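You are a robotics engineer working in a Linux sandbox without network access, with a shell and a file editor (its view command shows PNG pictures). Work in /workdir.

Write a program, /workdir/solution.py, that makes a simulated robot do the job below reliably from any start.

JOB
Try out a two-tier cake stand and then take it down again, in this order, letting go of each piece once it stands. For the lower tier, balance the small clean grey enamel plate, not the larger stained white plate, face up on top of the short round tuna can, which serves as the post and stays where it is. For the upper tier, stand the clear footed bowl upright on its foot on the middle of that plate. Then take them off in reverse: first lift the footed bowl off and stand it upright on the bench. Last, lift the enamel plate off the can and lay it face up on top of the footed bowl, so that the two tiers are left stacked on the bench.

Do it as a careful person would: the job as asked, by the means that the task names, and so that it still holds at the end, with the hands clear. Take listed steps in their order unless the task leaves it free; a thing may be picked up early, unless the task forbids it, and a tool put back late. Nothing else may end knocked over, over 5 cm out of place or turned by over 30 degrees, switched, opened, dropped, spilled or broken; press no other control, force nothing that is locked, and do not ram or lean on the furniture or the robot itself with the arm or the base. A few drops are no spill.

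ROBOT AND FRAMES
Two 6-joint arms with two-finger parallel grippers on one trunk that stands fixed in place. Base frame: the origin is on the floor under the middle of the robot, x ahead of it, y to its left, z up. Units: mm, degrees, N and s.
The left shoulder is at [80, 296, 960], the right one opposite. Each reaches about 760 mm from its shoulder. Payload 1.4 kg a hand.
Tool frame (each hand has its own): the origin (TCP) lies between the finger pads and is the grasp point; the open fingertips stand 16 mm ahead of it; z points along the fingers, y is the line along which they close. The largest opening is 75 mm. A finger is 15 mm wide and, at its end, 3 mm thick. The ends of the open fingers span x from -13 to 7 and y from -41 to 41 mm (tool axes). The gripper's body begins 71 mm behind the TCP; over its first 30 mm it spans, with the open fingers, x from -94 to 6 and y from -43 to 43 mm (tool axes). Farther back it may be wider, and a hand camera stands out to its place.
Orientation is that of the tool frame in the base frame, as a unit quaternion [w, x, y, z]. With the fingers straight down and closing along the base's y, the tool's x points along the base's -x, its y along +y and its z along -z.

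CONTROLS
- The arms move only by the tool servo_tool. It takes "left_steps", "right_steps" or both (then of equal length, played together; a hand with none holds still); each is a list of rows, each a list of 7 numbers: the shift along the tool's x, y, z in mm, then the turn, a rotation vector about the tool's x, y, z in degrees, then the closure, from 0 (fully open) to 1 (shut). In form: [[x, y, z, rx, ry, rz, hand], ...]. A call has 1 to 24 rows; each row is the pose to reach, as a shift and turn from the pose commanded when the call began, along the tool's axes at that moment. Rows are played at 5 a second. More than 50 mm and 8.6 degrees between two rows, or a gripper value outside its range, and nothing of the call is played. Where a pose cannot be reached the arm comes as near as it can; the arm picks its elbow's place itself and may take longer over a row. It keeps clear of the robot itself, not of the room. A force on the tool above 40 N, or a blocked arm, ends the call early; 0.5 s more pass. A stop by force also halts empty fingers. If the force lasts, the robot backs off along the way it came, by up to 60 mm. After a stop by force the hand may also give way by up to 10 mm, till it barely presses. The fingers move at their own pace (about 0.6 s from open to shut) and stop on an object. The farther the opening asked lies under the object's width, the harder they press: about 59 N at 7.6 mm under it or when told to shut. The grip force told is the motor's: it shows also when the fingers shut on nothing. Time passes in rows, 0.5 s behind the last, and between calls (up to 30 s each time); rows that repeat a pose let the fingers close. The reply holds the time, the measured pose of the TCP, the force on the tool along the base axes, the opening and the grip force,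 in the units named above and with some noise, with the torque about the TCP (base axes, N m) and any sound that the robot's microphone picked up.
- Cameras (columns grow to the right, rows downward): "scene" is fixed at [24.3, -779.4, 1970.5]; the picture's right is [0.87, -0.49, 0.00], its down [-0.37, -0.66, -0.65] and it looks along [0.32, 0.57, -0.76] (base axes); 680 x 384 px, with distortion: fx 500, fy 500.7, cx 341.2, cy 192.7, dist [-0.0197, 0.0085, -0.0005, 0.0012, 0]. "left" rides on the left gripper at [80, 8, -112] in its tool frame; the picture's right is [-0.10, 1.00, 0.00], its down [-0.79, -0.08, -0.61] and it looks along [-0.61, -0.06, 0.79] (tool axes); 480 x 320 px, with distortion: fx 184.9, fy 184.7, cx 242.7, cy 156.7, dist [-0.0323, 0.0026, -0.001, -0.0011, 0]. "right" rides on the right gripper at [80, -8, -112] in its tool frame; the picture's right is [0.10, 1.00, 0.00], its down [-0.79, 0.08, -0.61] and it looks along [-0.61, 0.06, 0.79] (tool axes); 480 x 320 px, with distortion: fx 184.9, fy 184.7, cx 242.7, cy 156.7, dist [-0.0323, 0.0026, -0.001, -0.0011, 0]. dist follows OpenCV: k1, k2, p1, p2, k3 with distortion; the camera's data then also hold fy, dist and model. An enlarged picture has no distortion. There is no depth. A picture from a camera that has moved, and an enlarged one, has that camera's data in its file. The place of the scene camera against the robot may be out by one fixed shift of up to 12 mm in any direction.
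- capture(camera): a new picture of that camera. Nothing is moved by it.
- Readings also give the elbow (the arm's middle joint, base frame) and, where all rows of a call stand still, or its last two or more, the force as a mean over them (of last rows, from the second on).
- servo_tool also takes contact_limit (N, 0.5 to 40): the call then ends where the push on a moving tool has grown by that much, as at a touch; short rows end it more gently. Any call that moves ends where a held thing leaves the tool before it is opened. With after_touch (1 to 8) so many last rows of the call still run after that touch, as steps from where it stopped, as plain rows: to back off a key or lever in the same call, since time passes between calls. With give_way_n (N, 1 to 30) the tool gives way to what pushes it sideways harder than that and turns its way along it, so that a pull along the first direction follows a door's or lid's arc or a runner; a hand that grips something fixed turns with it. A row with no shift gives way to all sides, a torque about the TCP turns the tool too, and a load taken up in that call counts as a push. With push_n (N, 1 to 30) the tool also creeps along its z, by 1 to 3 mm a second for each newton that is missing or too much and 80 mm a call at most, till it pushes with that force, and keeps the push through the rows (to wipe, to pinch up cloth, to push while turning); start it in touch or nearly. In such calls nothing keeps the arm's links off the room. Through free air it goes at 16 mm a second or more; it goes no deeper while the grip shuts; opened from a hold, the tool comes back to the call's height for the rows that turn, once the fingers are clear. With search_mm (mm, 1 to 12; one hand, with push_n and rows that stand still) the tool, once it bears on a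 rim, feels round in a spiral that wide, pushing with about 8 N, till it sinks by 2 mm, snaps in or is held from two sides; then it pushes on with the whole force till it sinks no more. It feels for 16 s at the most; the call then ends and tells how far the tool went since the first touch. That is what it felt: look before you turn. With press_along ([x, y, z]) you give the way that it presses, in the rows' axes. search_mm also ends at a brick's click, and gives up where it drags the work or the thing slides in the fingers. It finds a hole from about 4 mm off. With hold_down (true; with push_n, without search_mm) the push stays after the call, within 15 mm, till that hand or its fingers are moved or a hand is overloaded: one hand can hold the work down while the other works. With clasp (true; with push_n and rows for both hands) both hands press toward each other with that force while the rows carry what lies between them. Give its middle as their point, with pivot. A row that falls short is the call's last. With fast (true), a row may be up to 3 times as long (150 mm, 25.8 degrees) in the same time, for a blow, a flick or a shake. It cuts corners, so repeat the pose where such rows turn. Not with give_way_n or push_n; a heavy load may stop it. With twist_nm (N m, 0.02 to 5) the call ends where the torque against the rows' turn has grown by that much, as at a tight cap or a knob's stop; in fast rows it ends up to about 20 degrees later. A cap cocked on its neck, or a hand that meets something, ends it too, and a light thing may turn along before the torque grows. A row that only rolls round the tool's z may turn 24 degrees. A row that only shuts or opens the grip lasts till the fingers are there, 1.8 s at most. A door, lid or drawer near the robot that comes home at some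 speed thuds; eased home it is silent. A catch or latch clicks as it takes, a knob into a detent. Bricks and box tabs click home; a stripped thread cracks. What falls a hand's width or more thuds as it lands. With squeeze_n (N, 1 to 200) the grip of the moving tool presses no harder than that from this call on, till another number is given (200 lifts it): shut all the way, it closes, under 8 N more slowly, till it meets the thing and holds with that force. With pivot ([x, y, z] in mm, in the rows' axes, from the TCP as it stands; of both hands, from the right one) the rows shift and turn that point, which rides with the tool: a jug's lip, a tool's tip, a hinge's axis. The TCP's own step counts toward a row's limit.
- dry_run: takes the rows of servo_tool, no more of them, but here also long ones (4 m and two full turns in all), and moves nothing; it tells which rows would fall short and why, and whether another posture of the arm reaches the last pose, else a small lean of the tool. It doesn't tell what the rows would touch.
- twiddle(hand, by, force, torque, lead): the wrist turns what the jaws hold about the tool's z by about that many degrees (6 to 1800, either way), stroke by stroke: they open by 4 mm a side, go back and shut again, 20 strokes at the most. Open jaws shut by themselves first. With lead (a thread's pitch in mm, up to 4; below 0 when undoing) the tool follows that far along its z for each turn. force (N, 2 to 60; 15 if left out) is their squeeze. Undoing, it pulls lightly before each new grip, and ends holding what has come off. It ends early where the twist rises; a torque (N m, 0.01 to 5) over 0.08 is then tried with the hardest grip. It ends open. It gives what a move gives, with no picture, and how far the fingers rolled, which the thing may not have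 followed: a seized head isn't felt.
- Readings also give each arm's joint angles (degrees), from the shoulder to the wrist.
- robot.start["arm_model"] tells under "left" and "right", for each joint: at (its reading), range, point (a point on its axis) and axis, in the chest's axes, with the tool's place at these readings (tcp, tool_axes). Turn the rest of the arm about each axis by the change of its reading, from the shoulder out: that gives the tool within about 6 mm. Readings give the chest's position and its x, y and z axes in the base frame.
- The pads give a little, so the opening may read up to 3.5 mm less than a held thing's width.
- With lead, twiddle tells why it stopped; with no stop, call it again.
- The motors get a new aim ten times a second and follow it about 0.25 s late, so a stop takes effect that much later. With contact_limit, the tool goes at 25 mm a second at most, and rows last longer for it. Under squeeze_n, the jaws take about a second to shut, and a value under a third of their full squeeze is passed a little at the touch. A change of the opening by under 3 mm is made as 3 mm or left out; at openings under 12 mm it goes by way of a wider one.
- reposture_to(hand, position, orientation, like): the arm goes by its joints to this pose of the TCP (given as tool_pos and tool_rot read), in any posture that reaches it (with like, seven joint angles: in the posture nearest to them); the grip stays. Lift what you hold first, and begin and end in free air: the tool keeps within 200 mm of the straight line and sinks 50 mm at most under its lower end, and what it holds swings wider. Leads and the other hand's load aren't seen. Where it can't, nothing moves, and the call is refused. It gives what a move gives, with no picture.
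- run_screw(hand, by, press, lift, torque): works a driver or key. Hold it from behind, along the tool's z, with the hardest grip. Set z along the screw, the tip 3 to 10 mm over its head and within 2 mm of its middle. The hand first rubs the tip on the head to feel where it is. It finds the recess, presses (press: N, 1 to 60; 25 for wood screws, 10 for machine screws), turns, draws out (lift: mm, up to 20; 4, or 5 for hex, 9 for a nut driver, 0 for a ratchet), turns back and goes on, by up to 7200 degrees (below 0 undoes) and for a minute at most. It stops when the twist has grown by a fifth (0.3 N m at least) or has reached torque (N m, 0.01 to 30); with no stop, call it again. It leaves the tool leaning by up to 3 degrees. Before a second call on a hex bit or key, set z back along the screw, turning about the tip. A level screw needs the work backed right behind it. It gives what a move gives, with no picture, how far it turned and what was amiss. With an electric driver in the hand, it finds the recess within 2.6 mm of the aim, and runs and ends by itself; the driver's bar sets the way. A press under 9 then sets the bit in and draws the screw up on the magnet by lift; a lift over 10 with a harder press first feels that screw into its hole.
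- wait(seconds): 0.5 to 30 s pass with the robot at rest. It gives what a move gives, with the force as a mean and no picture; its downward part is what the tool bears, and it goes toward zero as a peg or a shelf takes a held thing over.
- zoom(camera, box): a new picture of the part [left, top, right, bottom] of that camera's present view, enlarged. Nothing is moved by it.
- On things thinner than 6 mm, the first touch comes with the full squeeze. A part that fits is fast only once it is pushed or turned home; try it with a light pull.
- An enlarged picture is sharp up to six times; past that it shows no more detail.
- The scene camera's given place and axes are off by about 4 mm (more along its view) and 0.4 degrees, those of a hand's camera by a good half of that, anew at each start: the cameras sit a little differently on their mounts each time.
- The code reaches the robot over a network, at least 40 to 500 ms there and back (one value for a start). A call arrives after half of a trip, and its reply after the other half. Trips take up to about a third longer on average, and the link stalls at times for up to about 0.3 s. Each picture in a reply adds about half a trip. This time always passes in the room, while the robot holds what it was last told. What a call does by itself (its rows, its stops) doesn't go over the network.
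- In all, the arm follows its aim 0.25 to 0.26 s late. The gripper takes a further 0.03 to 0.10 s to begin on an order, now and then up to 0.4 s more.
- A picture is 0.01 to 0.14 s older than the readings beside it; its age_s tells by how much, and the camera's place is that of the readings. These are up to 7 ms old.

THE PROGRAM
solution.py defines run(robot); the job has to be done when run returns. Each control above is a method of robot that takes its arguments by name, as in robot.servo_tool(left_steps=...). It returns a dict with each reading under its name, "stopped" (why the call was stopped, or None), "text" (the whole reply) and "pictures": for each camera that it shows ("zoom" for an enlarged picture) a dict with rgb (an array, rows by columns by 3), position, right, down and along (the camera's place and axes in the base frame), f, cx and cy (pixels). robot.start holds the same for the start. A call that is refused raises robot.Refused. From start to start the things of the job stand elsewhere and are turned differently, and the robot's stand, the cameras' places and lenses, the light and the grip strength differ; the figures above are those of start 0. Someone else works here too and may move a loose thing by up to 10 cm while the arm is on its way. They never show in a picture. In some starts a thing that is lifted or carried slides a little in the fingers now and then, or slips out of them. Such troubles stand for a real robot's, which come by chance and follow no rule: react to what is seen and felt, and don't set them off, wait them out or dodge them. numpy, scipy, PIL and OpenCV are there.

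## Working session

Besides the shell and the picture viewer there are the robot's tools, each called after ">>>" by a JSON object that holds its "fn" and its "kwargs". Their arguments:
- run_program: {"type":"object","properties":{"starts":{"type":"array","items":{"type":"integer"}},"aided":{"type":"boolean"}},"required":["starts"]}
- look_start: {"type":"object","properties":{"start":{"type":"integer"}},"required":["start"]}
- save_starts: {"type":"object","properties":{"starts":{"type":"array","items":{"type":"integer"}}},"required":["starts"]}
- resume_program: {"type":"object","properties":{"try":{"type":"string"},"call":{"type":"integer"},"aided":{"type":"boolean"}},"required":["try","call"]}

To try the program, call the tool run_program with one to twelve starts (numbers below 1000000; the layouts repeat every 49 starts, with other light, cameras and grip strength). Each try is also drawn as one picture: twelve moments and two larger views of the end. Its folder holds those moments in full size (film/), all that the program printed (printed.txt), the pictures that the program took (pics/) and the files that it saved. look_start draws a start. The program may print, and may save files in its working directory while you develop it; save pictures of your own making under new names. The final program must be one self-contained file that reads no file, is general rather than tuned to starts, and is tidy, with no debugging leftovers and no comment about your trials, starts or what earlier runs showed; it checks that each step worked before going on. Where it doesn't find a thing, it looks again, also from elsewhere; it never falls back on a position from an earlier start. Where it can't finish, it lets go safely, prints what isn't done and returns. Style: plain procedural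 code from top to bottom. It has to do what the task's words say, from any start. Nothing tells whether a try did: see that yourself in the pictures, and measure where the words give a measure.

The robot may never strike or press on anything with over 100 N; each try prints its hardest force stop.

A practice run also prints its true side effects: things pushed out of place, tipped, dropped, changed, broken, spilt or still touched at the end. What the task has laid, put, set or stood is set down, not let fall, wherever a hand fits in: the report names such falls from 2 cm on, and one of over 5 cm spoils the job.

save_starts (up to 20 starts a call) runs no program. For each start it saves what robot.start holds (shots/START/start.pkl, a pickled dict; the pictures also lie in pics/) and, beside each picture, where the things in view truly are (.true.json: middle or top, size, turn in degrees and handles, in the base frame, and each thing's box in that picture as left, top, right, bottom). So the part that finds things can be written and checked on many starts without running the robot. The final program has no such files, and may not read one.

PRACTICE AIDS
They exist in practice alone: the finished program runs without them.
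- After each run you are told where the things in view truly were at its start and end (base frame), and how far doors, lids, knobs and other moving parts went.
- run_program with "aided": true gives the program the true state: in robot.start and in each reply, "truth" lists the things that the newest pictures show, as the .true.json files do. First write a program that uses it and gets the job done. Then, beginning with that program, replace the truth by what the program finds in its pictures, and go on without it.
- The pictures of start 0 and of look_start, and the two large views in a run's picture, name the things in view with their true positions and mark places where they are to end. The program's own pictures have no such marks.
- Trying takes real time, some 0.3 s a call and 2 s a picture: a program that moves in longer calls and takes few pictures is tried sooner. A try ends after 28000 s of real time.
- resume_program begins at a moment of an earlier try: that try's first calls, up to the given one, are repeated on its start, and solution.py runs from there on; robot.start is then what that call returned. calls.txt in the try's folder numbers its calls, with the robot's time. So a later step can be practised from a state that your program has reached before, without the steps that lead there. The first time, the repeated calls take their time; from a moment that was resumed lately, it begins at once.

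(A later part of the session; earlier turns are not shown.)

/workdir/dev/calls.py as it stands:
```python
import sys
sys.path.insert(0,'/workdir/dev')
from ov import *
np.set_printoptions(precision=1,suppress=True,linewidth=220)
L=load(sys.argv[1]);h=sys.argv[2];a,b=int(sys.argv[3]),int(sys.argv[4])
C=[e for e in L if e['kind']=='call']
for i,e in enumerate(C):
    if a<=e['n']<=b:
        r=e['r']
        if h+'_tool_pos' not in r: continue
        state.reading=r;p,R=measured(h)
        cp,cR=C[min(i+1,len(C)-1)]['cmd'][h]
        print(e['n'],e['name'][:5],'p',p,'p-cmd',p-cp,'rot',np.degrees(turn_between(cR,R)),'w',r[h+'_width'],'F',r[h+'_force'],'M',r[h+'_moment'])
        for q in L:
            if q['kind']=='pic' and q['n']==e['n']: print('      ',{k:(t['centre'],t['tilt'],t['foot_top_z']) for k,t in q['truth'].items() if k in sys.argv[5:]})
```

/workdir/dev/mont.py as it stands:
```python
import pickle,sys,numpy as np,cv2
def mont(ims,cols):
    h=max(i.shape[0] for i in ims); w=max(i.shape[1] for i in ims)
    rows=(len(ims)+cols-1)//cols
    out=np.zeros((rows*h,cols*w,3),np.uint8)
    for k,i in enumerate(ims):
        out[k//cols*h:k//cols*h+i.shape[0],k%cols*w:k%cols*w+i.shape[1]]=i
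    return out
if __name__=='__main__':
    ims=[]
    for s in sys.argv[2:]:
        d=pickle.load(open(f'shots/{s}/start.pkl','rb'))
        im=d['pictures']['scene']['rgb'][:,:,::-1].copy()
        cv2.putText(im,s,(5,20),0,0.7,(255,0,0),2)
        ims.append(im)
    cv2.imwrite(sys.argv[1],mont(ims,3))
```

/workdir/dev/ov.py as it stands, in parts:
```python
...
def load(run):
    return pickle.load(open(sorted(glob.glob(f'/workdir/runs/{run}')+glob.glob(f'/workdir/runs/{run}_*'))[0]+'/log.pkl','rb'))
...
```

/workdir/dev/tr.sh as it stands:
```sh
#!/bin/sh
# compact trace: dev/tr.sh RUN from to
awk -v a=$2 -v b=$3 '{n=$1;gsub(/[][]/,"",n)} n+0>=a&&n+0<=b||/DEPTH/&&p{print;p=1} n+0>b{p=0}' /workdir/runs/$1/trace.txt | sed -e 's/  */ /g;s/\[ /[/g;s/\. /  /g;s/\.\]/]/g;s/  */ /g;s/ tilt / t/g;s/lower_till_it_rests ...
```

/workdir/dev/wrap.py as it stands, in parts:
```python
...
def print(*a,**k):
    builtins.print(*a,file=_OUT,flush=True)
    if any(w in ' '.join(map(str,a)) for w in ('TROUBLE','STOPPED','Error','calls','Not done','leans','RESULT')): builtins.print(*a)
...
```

View /workdir/view/z1.png

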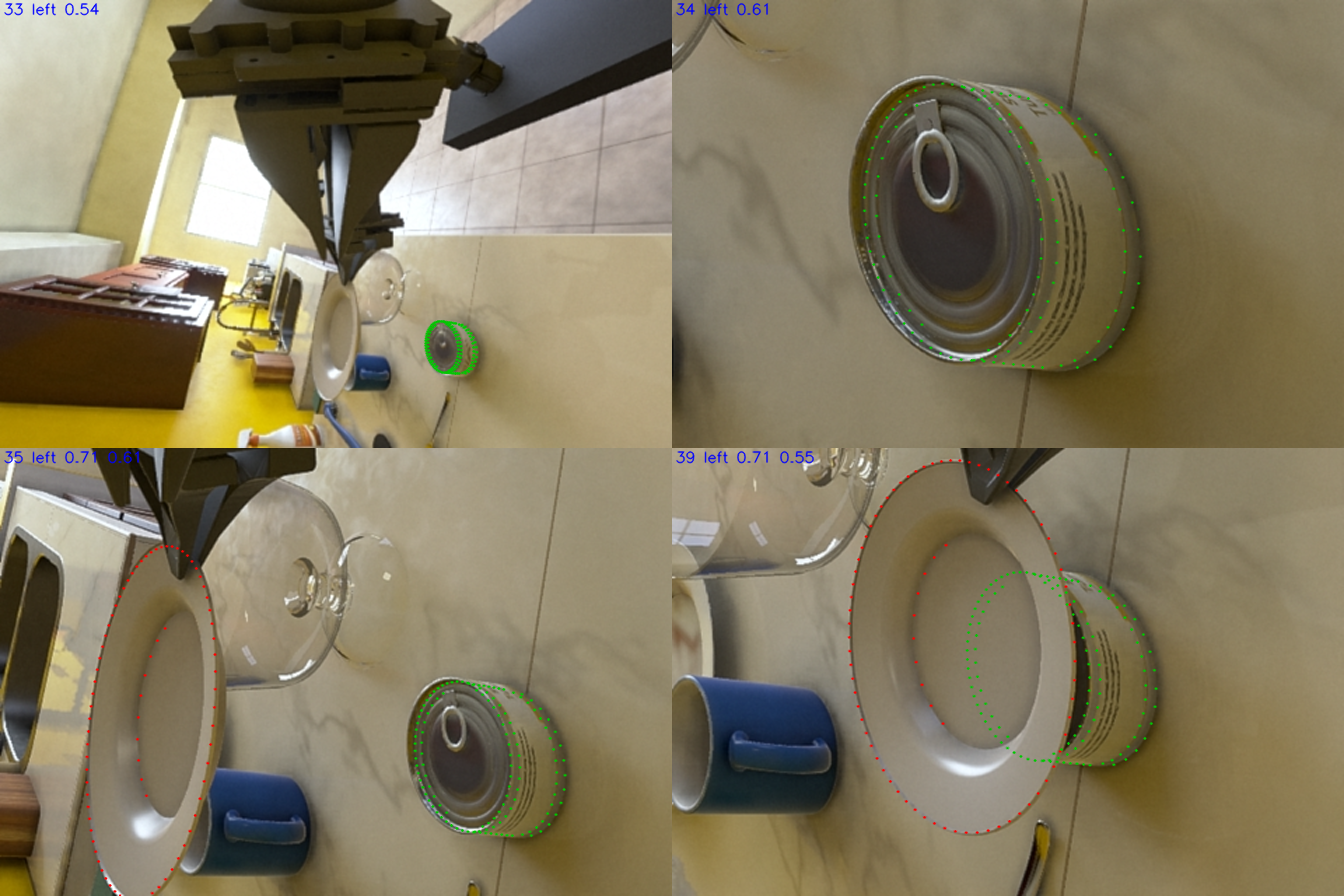

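View /workdir/view/z.png

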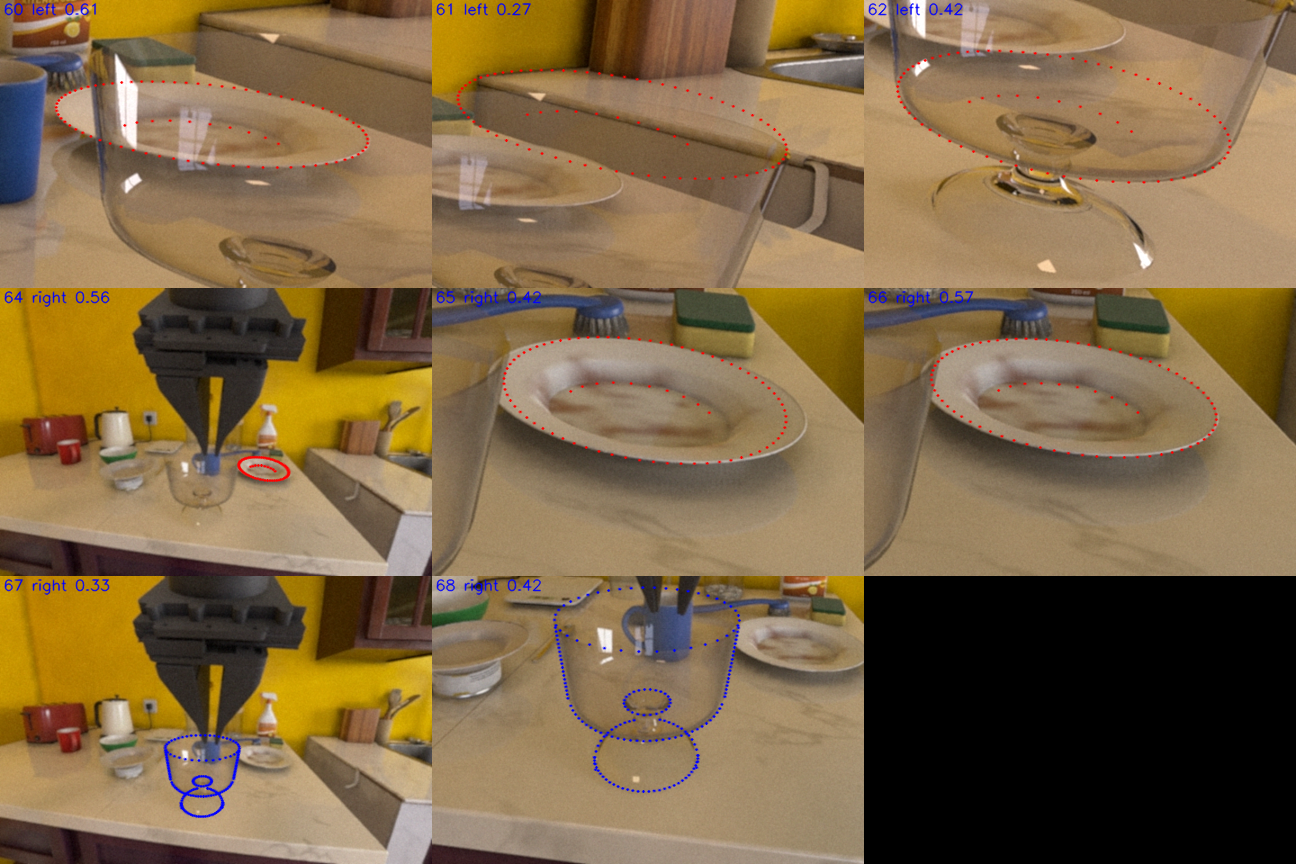

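```bash
cd /workdir; dev/tr.sh 033_start9 95 225; echo; dev/tr.sh 033_start46 40 190
```

```text
[97] watch [-0.9 -1.4 18.1] t0.1 b.52 p.65 | TRUE [-0 -1 18] t1 err [-1 -0 1]
[100] watch [1.5 0.3 15.4] t0.6 b.53 p.67 | TRUE [1 -0 15] t1 err [1 1 1]
[104] watch [1.7 0.3 15.4] t0.6 b.52 p.66 | TRUE [1 -1 15] t1 err [1 1 1]
[111] locate plate [515.9 66.5 938 ] p.65 | plate c[521 65 951] t0 z938.0
[114] locate bowl [521.4 59.8 952 ] b.57 | bowl c[521 64 1031] t1 z951.0
[114] plan_move bowl right side -1 slope 22 bearing 25.0 merit 1.09
[119] sight right bowl [525.2 59.1 952 ] lean 2.9 h 946| 0.56 | bowl c[521 64 1031] t1 z951.0
[122] look_again 0.64 lean 2.6 h 943
[127] TROUBLE in bowl_on_bench/take : the bowl is not between the fingers
[134] locate plate [516.1 65 938 ] p.65 | plate c[520 64 951] t0 z938.0
[137] locate bowl [496.3 41 900 ] b.49 | bowl c[517 59 1030] t10 z932.0
[137] plan_move bowl right side -1 slope 22 bearing 25.0 merit 1.09
[142] sight right bowl [506.9 42 900 ] lean 7.8 h 895| 0.62 | bowl c[517 59 1030] t10 z932.0
[145] look_again 0.64 lean 7.3 h 903
[150] take w 9.2
[155] carry w 7.0 bearing 20 held [447.9 -181.1 975.9] | bowl c[450 -174 1071] t18 z961.0
[171] lower z 1033.5 cmd 1031.5 held [451.6 -179.3 897.2] | bowl c[450 -172 993] t20 z882.0
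[178] locate plate [502.7 53 938 ] p.73 | plate c[505 51 951] t0 z938.0
[181] locate bowl [497.8 -188.5 900 ] b.53 | bowl c[490 -176 978] t0 z900.0
[181] plan_move plate right side 1 slope 22 bearing 20.0 merit 1.43
[186] sight right plate [524 43.7 938 ] lean 4.0 h 928| 0.81 | plate c[505 51 951] t0 z938.0
[189] look_again 0.80 lean 4.2 h 929
[194] take w 3.6
[198] carry w 3.6 bearing 15
[198] plan_watch left bearing -105 slope 36 dist 300
[202] TROUBLE in plate_on_bowl/sight : the bowl is not where it was
[208] locate bowl [540 -187.2 900 ] b.43 | bowl c[545 -186 978] t0 z900.0
[209] take w 3.6
[211] carry w 3.6 bearing 15
[211] plan_watch left bearing -90 slope 36 dist 300
[215] sight left bowl [548.4 -181.2 900 ] lean 0.8 h 900| 0.47 | bowl c[545 -186 978] t0 z900.0
[216] watch [14.7 -22.8 190.6] t20.7 p.69 b.48 | TRUE [-20 -2 230] t1 err [35 -20 -40] bowlyaw -99
[219] TROUBLE in plate_on_bowl/align/watch : the plate is not to be seen over the bowl
[225] locate bowl [539.2 -187 900 ] b.44 | bowl c[545 -186 978] t0 z900.0

[41] watch [-5.9 1.8 41.3] t0.3 p.76 c.60 | TRUE [-6 2 41] t1 err [0 -0 0]
[50] lower z 946.5 cmd 944.4
[51] watch [3.6 -3.3 41.4] t3.8 p.76 c.57 | TRUE [4 -2 41] t4 err [-0 -1 0]
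[55] watch [-11 -6 38] t0.5 p.85 c.45 | TRUE [-11 -5 38] t0 err [0 -1 0]
[61] locate plate [556.2 70.7 938 ] p.80 | plate c[561 69 951] t0 z938.0
[64] locate bowl [522.7 -251.6 900 ] b.50 | bowl c[524 -251 978] t0 z900.0
[64] plan_move bowl right side -1 slope 22 bearing 10.0 merit 0.43
[69] sight right bowl [526.9 -254.6 900 ] lean 1.6 h 898| 0.52 | bowl c[524 -251 978] t0 z900.0
[72] look_again 0.50 lean 1.7 h 899
[77] TROUBLE in bowl_on_plate/take : the bowl is not between the fingers
[83] locate plate [557.3 70.3 938 ] p.80 | plate c[561 69 951] t0 z938.0
[86] locate bowl [493.8 -276.7 900 ] b.49 | bowl c[494 -276 978] t0 z900.0
[86] plan_move bowl right side -1 slope 22 bearing 10.0 merit 0.41
[91] sight right bowl [496 -279.2 900 ] lean 1.6 h 899| 0.51 | bowl c[494 -276 978] t0 z900.0
[94] look_again 0.51 lean 1.8 h 899
[99] take w 7.0
[101] carry w 7.0 bearing 10
[101] plan_watch left bearing -45 slope 22 dist 300
[105] sight left plate [569.6 71 938 ] lean 4.3 h 941| 0.56 | plate c[561 69 951] t0 z938.0
[106] watch [-18.2 -13.9 56.4] t4.1 b.45 p.56 | TRUE [-19 -16 56] t3 err [1 2 1]
[109] watch [1.4 -1.6 26.8] t0.7 b.50 p.61 | TRUE [0 -3 27] t0 err [1 1 0]
[112] watch [0.4 -0.1 28.4] t0.2 b.50 p.61 | TRUE [-1 -1 28] t1 err [1 1 1]
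[115] watch [-1 1.9 27.6] t0.2 b.49 p.62 | TRUE [-3 1 27] t1 err [2 1 1]
[118] watch [0 -0.6 28.1] t0.4 b.48 p.59 | TRUE [-2 -2 28] t1 err [2 1 1]
[121] watch [4.5 -0.1 14.4] t1.6 b.51 p.60 | TRUE [1 1 15] t2 err [4 -1 -0]
[124] watch [-1 -0.9 25.1] t0.6 b.51 p.61 | TRUE [-3 -1 25] t1 err [2 -0 1]
[127] watch [2.7 1.7 16.6] t1.5 b.52 p.65 | TRUE [-3 0 16] t2 err [6 1 1]
[131] watch [2.9 2.1 15.3] t3.8 b.54 p.58 | TRUE [-3 0 15] t4 err [6 2 1]
[138] locate plate [561.1 73.2 938 ] p.70 | plate c[565 71 951] t0 z938.0
[141] locate bowl [564.2 69.2 952 ] b.43 | bowl c[567 71 1031] t4 z945.0
[141] plan_move bowl left side 1 slope 30 bearing 0.0 merit 0.93
[146] sight left bowl [565.9 81.3 952 ] lean 6.8 h 950| 0.54 | bowl c[567 71 1031] t4 z945.0
[149] look_again 0.59 lean 6.8 h 950
[154] take w 7.2
[159] carry w 7.0 bearing 0 held [515.1 313.8 1019.8] | bowl c[516 319 1104] t3 z1020.0
[175] lower z 1032.2 cmd 1029.9 held [525.9 313.2 897.5] | bowl c[523 319 984] t6 z893.0
[182] locate plate [561.7 75.5 938 ] p.79 | plate c[564 73 951] t0 z938.0
[189] locate bowl [531.9 331.3 900 ] b.49 | bowl c[532 322 978] t0 z900.0
[189] plan_move plate left side 1 slope 22 bearing -20.0 merit 1.35
```

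```bash
cd /workdir; python dev/ov.py c4 s0.7 033_start9 118 119 120 121 122 123 124 125 126 127 128 129 130 131 132 133 134 135 136 137 138 139 140 141 142 143 144 145 146 147 148 149 150; python dev/calls.py 033_start9 right 120 172 bowl | cut -c1-170
```

```text
120 servo p [ 514.1  -55.7 1120.5] p-cmd [-0.4  1.4 -3.4] rot [-0.2  0.9  0.4] w 45.5 F [2.2, 1.2, 2.4] M [0.0, 0.08, -0.02]
121 servo p [ 515.2  -56.9 1121.4] p-cmd [ 1.9  0.5 -6. ] rot [-0.3  0.8  0.3] w 45.5 F [3.4, 1.7, 0.3] M [0.03, 0.01, 0.01]
123 servo p [ 572.4  -25.6 1130.3] p-cmd [-0.9 -0.   2.5] rot [ 0.5 -0.1 -0. ] w 45.5 F [-4.7, -1.9, -3.0] M [0.06, -0.01, -0.02]
124 servo p [ 575.1  -24.6 1122.9] p-cmd [-1.   0.4  3.6] rot [ 0.6 -0.4  0. ] w 45.5 F [-3.2, -0.9, -2.4] M [0.05, 0.02, -0.03]
125 servo p [ 575.4  -20.7 1065.9] p-cmd [ 2.  -1.3 -4.7] rot [-0.1  0.5  0.2] w 45.5 F [5.8, 2.4, 2.6] M [-0.02, 0.1, 0.0]
126 servo p [ 572.8  -18.1 1070.9] p-cmd [ 2.4 -0.4 -8.1] rot [-0.5  0.7  0.3] w 45.5 F [4.5, 2.3, 1.2] M [0.0, 0.06, 0.07]
127 servo p [ 574.1  -17.5 1073.9] p-cmd [ 3.7  0.2 -5.1] rot [ 0.1  0.3 -0.1] w 32.6 F [3.6, 1.5, 0.0] M [0.06, 0.05, -0.03]
128 servo p [ 574.1  -17.5 1074.1] p-cmd [ 3.7  0.2 -4.9] rot [ 0.1  0.2 -0.3] w 44.6 F [3.7, 2.1, 1.0] M [0.07, -0.04, 0.01]
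129 servo p [ 546.3  -33.4 1098.3] p-cmd [ 4.5  1.3 -2.1] rot [ 0.1 -0.2  0. ] w 44.6 F [4.7, 1.8, 1.1] M [0.1, -0.01, 0.03]
130 servo p [ 239.4 -431.7 1166.6] p-cmd [ 1.  -1.3 -0.9] rot [ 0.   0.1 -0.5] w 5.1 F [1.3, 0.7, -2.2] M [-0.04, -0.05, -0.1]
131 servo p [ 237.9 -431.6 1166.5] p-cmd [ 1.5 -1.5 -0.9] rot [ 0.   0.1 -0.1] w 5.1 F [2.4, 1.4, -0.8] M [-0.02, -0.02, -0.03]
132 servo p [ 237.9 -431.6 1166.6] p-cmd [ 1.5 -1.5 -0.8] rot [ 0.   0.1 -0.1] w 5.1 F [1.3, 0.5, -1.4] M [-0.03, -0.04, -0.06]
135 servo p [ 280.9 -210.6 1148.2] p-cmd [ 0.8 -0.  -0.5] rot [ 0.2  0.  -0.1] w 5.1 F [0.5, -2.2, 0.0] M [-0.01, 0.05, 0.06]
138 servo p [ 280.8 -210.3 1148.5] p-cmd [ 0.7  0.3 -0.2] rot [ 0.3 -0.  -0.1] w 5.1 F [-0.3, -1.3, -1.3] M [0.02, -0.02, 0.04]
139 servo p [ 422.2  -94.3 1098.5] p-cmd [-2.1 -1.1  3.8] rot [ 0.2 -0.2 -0.7] w 5.1 F [-0.6, 1.3, 1.4] M [-0.07, 0.08, -0.08]
140 servo p [ 423.   -93.3 1097.4] p-cmd [-1.3 -0.1  2.7] rot [ 0.1 -0.2 -0.2] w 45.1 F [0.6, 0.5, 1.2] M [0.0, 0.04, -0.03]
143 servo p [ 499.7  -71.8 1096.5] p-cmd [-1.2  0.3  4.8] rot [-0.1 -0.5  0.1] w 45.1 F [1.4, 1.3, 1.8] M [-0.02, 0.07, -0.02]
144 servo p [ 499.9  -72.  1094.4] p-cmd [-0.8  0.5  4.9] rot [-0.1 -0.7  0.2] w 45.1 F [0.5, -0.2, 2.0] M [-0.05, 0.04, 0.05]
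146 servo p [ 562.5  -41.1 1096.9] p-cmd [-1.7 -0.5  0.5] rot [ 0.3 -0.3  0.3] w 45.1 F [-6.8, -2.3, -2.7] M [0.02, 0.03, 0.01]
147 servo p [ 563.7  -40.9 1103.3] p-cmd [-1.4 -1.4  2.5] rot [ 0.6 -0.2 -0. ] w 45.1 F [-3.4, -1.4, -1.5] M [0.04, -0.03, -0.01]
148 servo p [ 564.   -33.6 1067.2] p-cmd [ 2.1 -1.  15.9] rot [ 1.  -1.5 -0.1] w 45.1 F [-1.0, -0.7, 2.8] M [-0.02, 0.19, 0.04]
149 servo p [ 565.2  -32.9 1067.8] p-cmd [ 6.8  0.1 28. ] rot [ 2.1 -4.  -0.3] w 45.1 F [0.1, -0.5, 3.6] M [0.01, 0.1, 0.09]
150 servo p [ 563.2  -28.6 1069.9] p-cmd [ 4.8  4.4 30.1] rot [ 3.3 -4.  -0. ] w 9.2 F [0.2, -0.1, 4.0] M [0.04, 0.36, -0.03]
151 servo p [ 555.   -36.2 1108.1] p-cmd [ -3.4  -3.2 -17. ] rot [-1.8  2.4 -0. ] w 8.6 F [-4.7, -2.5, -5.2] M [-0.05, -0.08, 0.0]
152 servo p [ 542.7  -45.4 1097.2] p-cmd [ -0.4  -0.1 -24.5] rot [-2.9  3.2  0. ] w 8.6 F [4.4, 3.2, 0.8] M [-0.2, 0.0, -0.06]
153 servo p [ 540.   -49.1 1097.1] p-cmd [ -0.2  -0.6 -24.6] rot [-3.1  3.2 -0.1] w 8.6 F [2.9, 2.7, 0.1] M [-0.19, 0.08, 0.0]
154 servo p [ 479.8 -262.9 1111.3] p-cmd [  1.4  -0.1 -10.4] rot [-0.5  1.7 -0.2] w 7.0 F [3.1, -0.5, -0.3] M [-0.13, -0.07, 0.02]
156 servo p [ 475.4 -263.1 1070.3] p-cmd [-3.  -0.3 -7.5] rot [-0.5  1.9 -0.3] w 7.0 F [-0.2, 0.4, 1.1] M [-0.09, 0.07, -0.03]
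157 servo p [ 476.  -263.1 1065. ] p-cmd [-2.4 -0.3 -8.8] rot [-0.3  2.2 -0.3] w 7.0 F [1.5, 0.2, 0.7] M [-0.1, 0.04, 0.03]
158 servo p [ 475.4 -263.  1062.1] p-cmd [-3.  -0.2 -7.7] rot [-0.5  1.9 -0.3] w 7.0 F [-0.2, 0.0, 1.0] M [-0.1, 0.08, -0.05]
159 servo p [ 475.7 -263.2 1057.3] p-cmd [-2.7 -0.4 -8.5] rot [-0.4  2.1 -0.2] w 7.0 F [-0.8, 0.5, -0.7] M [-0.13, 0.05, 0.01]
160 servo p [ 476.1 -262.9 1054.1] p-cmd [-2.3 -0.1 -7.7] rot [-0.4  1.9 -0.1] w 7.0 F [-1.0, 0.1, 0.3] M [-0.1, 0.03, -0.01]
161 servo p [ 476.1 -262.6 1050. ] p-cmd [-2.3  0.2 -7.8] rot [-0.4  2.1 -0.2] w 7.0 F [-0.1, 0.1, 1.8] M [-0.09, 0.08, 0.03]
162 servo p [ 476.5 -262.9 1046.2] p-cmd [-1.9 -0.1 -7.6] rot [-0.4  1.9 -0.1] w 7.0 F [0.1, 0.5, 0.5] M [-0.13, 0.05, 0.02]
163 servo p [ 475.8 -263.2 1041.2] p-cmd [-2.6 -0.4 -8.6] rot [-0.4  2.1 -0.2] w 7.0 F [0.0, 0.8, -0.3] M [-0.1, 0.04, 0.0]
164 servo p [ 475.9 -263.3 1037.8] p-cmd [-2.5 -0.5 -8. ] rot [-0.4  2.  -0.1] w 7.0 F [0.3, 0.2, 1.2] M [-0.11, 0.11, 0.05]
165 servo p [ 475.8 -262.7 1033.7] p-cmd [-2.6  0.1 -8.1] rot [-0.4  2.  -0.1] w 7.0 F [-0.6, 0.3, 0.8] M [-0.13, 0.04, 0.02]
166 servo p [ 477.  -262.8 1032.8] p-cmd [-1.4  0.  -5. ] rot [-0.5  1.4 -0.2] w 7.0 F [0.0, -1.3, 1.6] M [-0.08, 0.17, 0.01]
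167 servo p [ 477.5 -262.6 1033.1] p-cmd [-0.9  0.2 -0.7] rot [-0.4  0.8 -0.1] w 6.9 F [-0.2, -0.3, 1.6] M [-0.08, 0.15, 0.03]
168 servo p [ 478.3 -262.1 1033.1] p-cmd [-0.1  0.7  3.3] rot [-0.3  0.1 -0.1] w 6.9 F [0.0, -0.8, 2.2] M [-0.05, 0.22, 0.02]
169 servo p [ 478.7 -261.7 1033.5] p-cmd [0.3 1.1 7.7] rot [-0.3 -0.7  0.1] w 6.9 F [-0.4, -0.2, 2.5] M [-0.02, 0.25, 0.07]
170 servo p [ 478.7 -261.3 1033.5] p-cmd [0.3 1.5 2. ] rot [-0.3 -0.7  0.3] w 6.9 F [-1.2, -0.5, -0.6] M [-0.03, -0.02, 0.04]
172 servo p [ 479.6 -262.2 1034.8] p-cmd [1.2 0.6 3.3] rot [-0.2 -1.  -0.1] w 45.0 F [0.6, 0.5, 0.2] M [-0.03, -0.01, 0.01]
```

View /workdir/view/z.png

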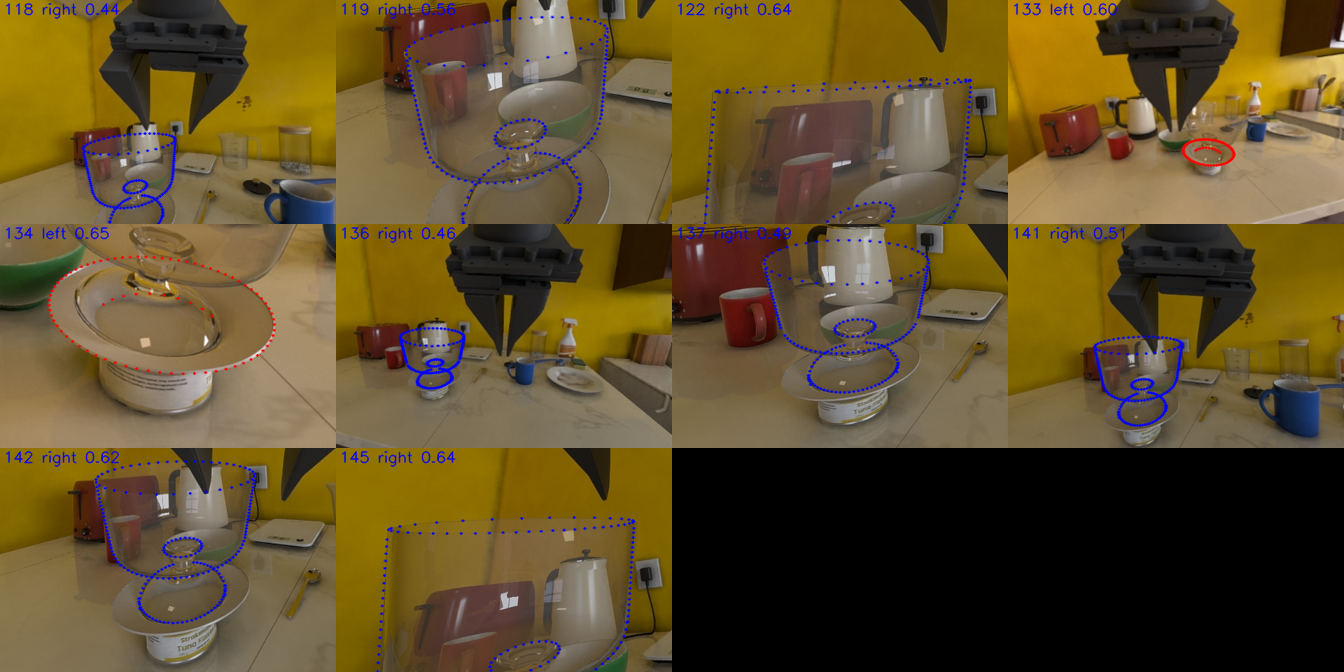

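```bash
cd /workdir; sed -n '120,132p' runs/033_start9/calls.txt | cut -c1-200; sed -n '72,80p' runs/033_start46/calls.txt | cut -c1-200;python dev/calls.py 033_start46 right 73 80 bowl | cut -c1-170; cat runs/033_start9/printed.txt; python - <<'E'
import pickle,glob,numpy as np
for d in sorted(glob.glob('/workdir/runs/03[0-3]*')):
    C=[e for e in pickle.load(open(d+'/log.pkl','rb')) if e['kind']=='call']
    o=[]
    for a,b,c in zip(C,C[1:],C[2:]):
        for h in('left','right'):
            if b['closure'].get(h)==1 and a['closure'].get(h)!=1: o.append('[%d] %.2fs w%s f%s->%s'%(b['n'],b['r']['time']-a['r']['time'],b['r'][h+'_width'],b['r'][h+'_grip_force'],c['r'].get(h+'_width')))
    print(d[-11:],*o)
E
```

```text
120 229.9 s servo_tool
121 230.9 s servo_tool
122 231.1 s zoom
123 233.8 s servo_tool
124 234.8 s servo_tool
125 237.1 s servo_tool
126 238.3 s servo_tool
127 239.8 s servo_tool
128 241.2 s servo_tool
129 243.1 s servo_tool
130 248.6 s servo_tool
131 249.6 s servo_tool
132 252.3 s servo_tool
72 131.0 s zoom
73 133.5 s servo_tool
74 134.4 s servo_tool
75 136.4 s servo_tool
76 137.6 s servo_tool
77 139.0 s servo_tool
78 140.3 s servo_tool
79 142.3 s servo_tool
80 145.7 s servo_tool
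73 servo p [ 543.6 -335.  1086.3] p-cmd [-2.8  0.7 -0.4] rot [-0.1  0.3  0.1] w 45.0 F [-5.6, 0.4, -2.5] M [-0.03, 0.05, 0.03]
74 servo p [ 547.4 -336.3 1083.9] p-cmd [-3.2  1.1 -1.8] rot [-0.3  0.3  0. ] w 45.0 F [-4.2, 0.3, -2.3] M [-0.04, 0.05, 0.02]
75 servo p [ 549.5 -332.9 1047. ] p-cmd [-0.2 -1.8  7.4] rot [-0.3 -0.4  0.3] w 45.0 F [-1.2, -0.5, 2.4] M [-0.01, 0.04, 0.04]
76 servo p [ 547.1 -328.9 1035.3] p-cmd [ 0.3 -0.7  4.8] rot [-0.1 -0.3  0.4] w 45.0 F [0.6, -0.7, 2.4] M [-0.01, 0.05, 0.04]
77 servo p [ 547.5 -328.8 1035.4] p-cmd [ 0.7 -0.6  4.9] rot [-0.2 -0.4 -0. ] w 30.8 F [-1.5, -0.6, 0.9] M [0.03, 0.05, 0.02]
78 servo p [ 547.5 -328.5 1035.3] p-cmd [ 0.7 -0.3  4.8] rot [-0.1 -0.3  0. ] w 44.8 F [-0.5, -0.5, 0.6] M [0.05, -0.02, 0.02]
79 servo p [ 513.2 -337.2 1059.2] p-cmd [ 2.2 -0.7 -0.4] rot [ 0.2 -0.  -0.5] w 44.8 F [4.5, 0.5, 0.1] M [-0.03, -0.09, -0.06]
80 servo p [ 238.3 -432.5 1164.5] p-cmd [ 1.9 -2.4 -2.9] rot [ 0.2 -0.1 -0. ] w 5.5 F [1.2, 0.3, -0.7] M [0.02, -0.03, -0.01]
[127] TROUBLE in bowl_on_bench/take : the bowl is not between the fingers
[202] TROUBLE in plate_on_bowl/sight : the bowl is not where it was
[219] TROUBLE in plate_on_bowl/align/watch : the plate is not to be seen over the bowl
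calls 324 time 578.5 cpu 127
/030_start0 [24] 1.40s w3.5 f58.9->3.5 [64] 1.70s w4.4 f59.0->4.4
/030_start1 [25] 1.80s w3.4 f59.9->3.4 [62] 1.70s w0.0 f46.4->44.8 [84] 1.60s w7.0 f60.2->7.0 [139] 1.60s w7.8 f60.1->7.6 [177] 1.70s w5.5 f60.0->5.5 [208] 1.40s w3.4 f60.7->3.4
/031_start0 [24] 1.40s w3.5 f59.5->3.5 [72] 1.60s w2.7 f59.0->2.7
/031_start1 [25] 1.80s w3.8 f60.4->3.2 [86] 1.70s w6.5 f59.9->6.5 [134] 1.60s w5.9 f60.3->5.9 [173] 1.50s w3.6 f60.5->3.4Traceback (most recent call last):
  File "<stdin>", line 7, in <module>
KeyError: 'time'
```

```bash
cd /workdir; python - <<'E'
import pickle,glob,numpy as np
for d in sorted(glob.glob('/workdir/runs/03[1-3]*')):
    C=[e for e in pickle.load(open(d+'/log.pkl','rb')) if e['kind']=='call']
    o=[]
    for a,b,c in zip(C,C[1:],C[2:]):
        for h in('left','right'):
            if b['closure'].get(h)==1 and a['closure'].get(h)!=1: o.append('[%d] %.2fs w%s f%s->%s'%(b['n'],b['r']['time']-a['r'].get('time',0),b['r'][h+'_width'],b['r'][h+'_grip_force'],c['r'].get(h+'_width')))
    print(d[-11:],*o)
E
ls runs/033_start46/film; cat runs/033_start46/printed.txt
```

```text
/031_start0 [24] 1.40s w3.5 f59.5->3.5 [72] 1.60s w2.7 f59.0->2.7
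/031_start1 [25] 1.80s w3.8 f60.4->3.2 [86] 1.70s w6.5 f59.9->6.5 [134] 1.60s w5.9 f60.3->5.9 [173] 1.50s w3.6 f60.5->3.4
/031_start2 [25] 1.50s w3.4 f55.0->3.4 [90] 6.10s w30.9 f55.1->45.2 [112] 1.70s w8.8 f55.2->8.5 [180] 1.70s w5.1 f55.0->4.8 [221] 1.50s w4.1 f54.9->4.1 [336] 590.90s w0.0 f42.5->0.0
/031_start3 [28] 1.70s w4.2 f56.4->4.1 [91] 1.60s w2.6 f55.7->2.6 [140] 1.40s w2.6 f55.8->2.6 [183] 1.30s w3.7 f55.9->3.7
/032_start0 [24] 1.40s w3.5 f58.9->3.5 [115] 1.40s w5.9 f59.5->5.2 [157] 1.70s w6.4 f58.5->6.3 [198] 1.40s w3.5 f58.8->3.5 [291] 490.60s w0.0 f40.2->0.0
/032_start3 [28] 1.80s w4.2 f56.4->4.1 [75] 1.60s w4.9 f56.2->4.9 [119] 1.60s w4.2 f56.2->4.2 [161] 1.40s w3.7 f56.0->3.7 [239] 393.20s w0.0 f43.3->0.0
032_start35 [25] 1.50s w3.6 f54.9->3.6
033_start26 [24] 1.90s w3.8 f58.6->3.8
033_start35 [25] 1.50s w3.6 f54.9->3.6 [81] 1.70s w8.6 f54.5->8.6
033_start46 [24] 1.40s w3.5 f53.6->3.5 [77] 1.40s w30.8 f53.0->44.8 [99] 1.40s w7.0 f53.0->7.0 [154] 1.50s w7.2 f52.5->7.0 [201] 1.40s w3.8 f52.8->3.8 [280] 456.20s w0.0 f41.3->0.0
/033_start9 [21] 1.50s w3.2 f53.8->3.2 [75] 1.50s w8.3 f53.9->8.3 [127] 1.50s w32.6 f53.4->44.6 [150] 1.70s w9.2 f53.9->8.6 [194] 1.40s w3.6 f54.2->3.6 [303] 547.00s w0.0 f38.4->0.0
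00_0s.png
01_25s.png
02_48s.png
03_76s.png
04_105s.png
05_138s.png
06_176s.png
07_223s.png
08_283s.png
09_328s.png
10_407s.png
11_487s.png
[77] TROUBLE in bowl_on_plate/take : the bowl is not between the fingers
calls 300 time 487.1 cpu 114
```

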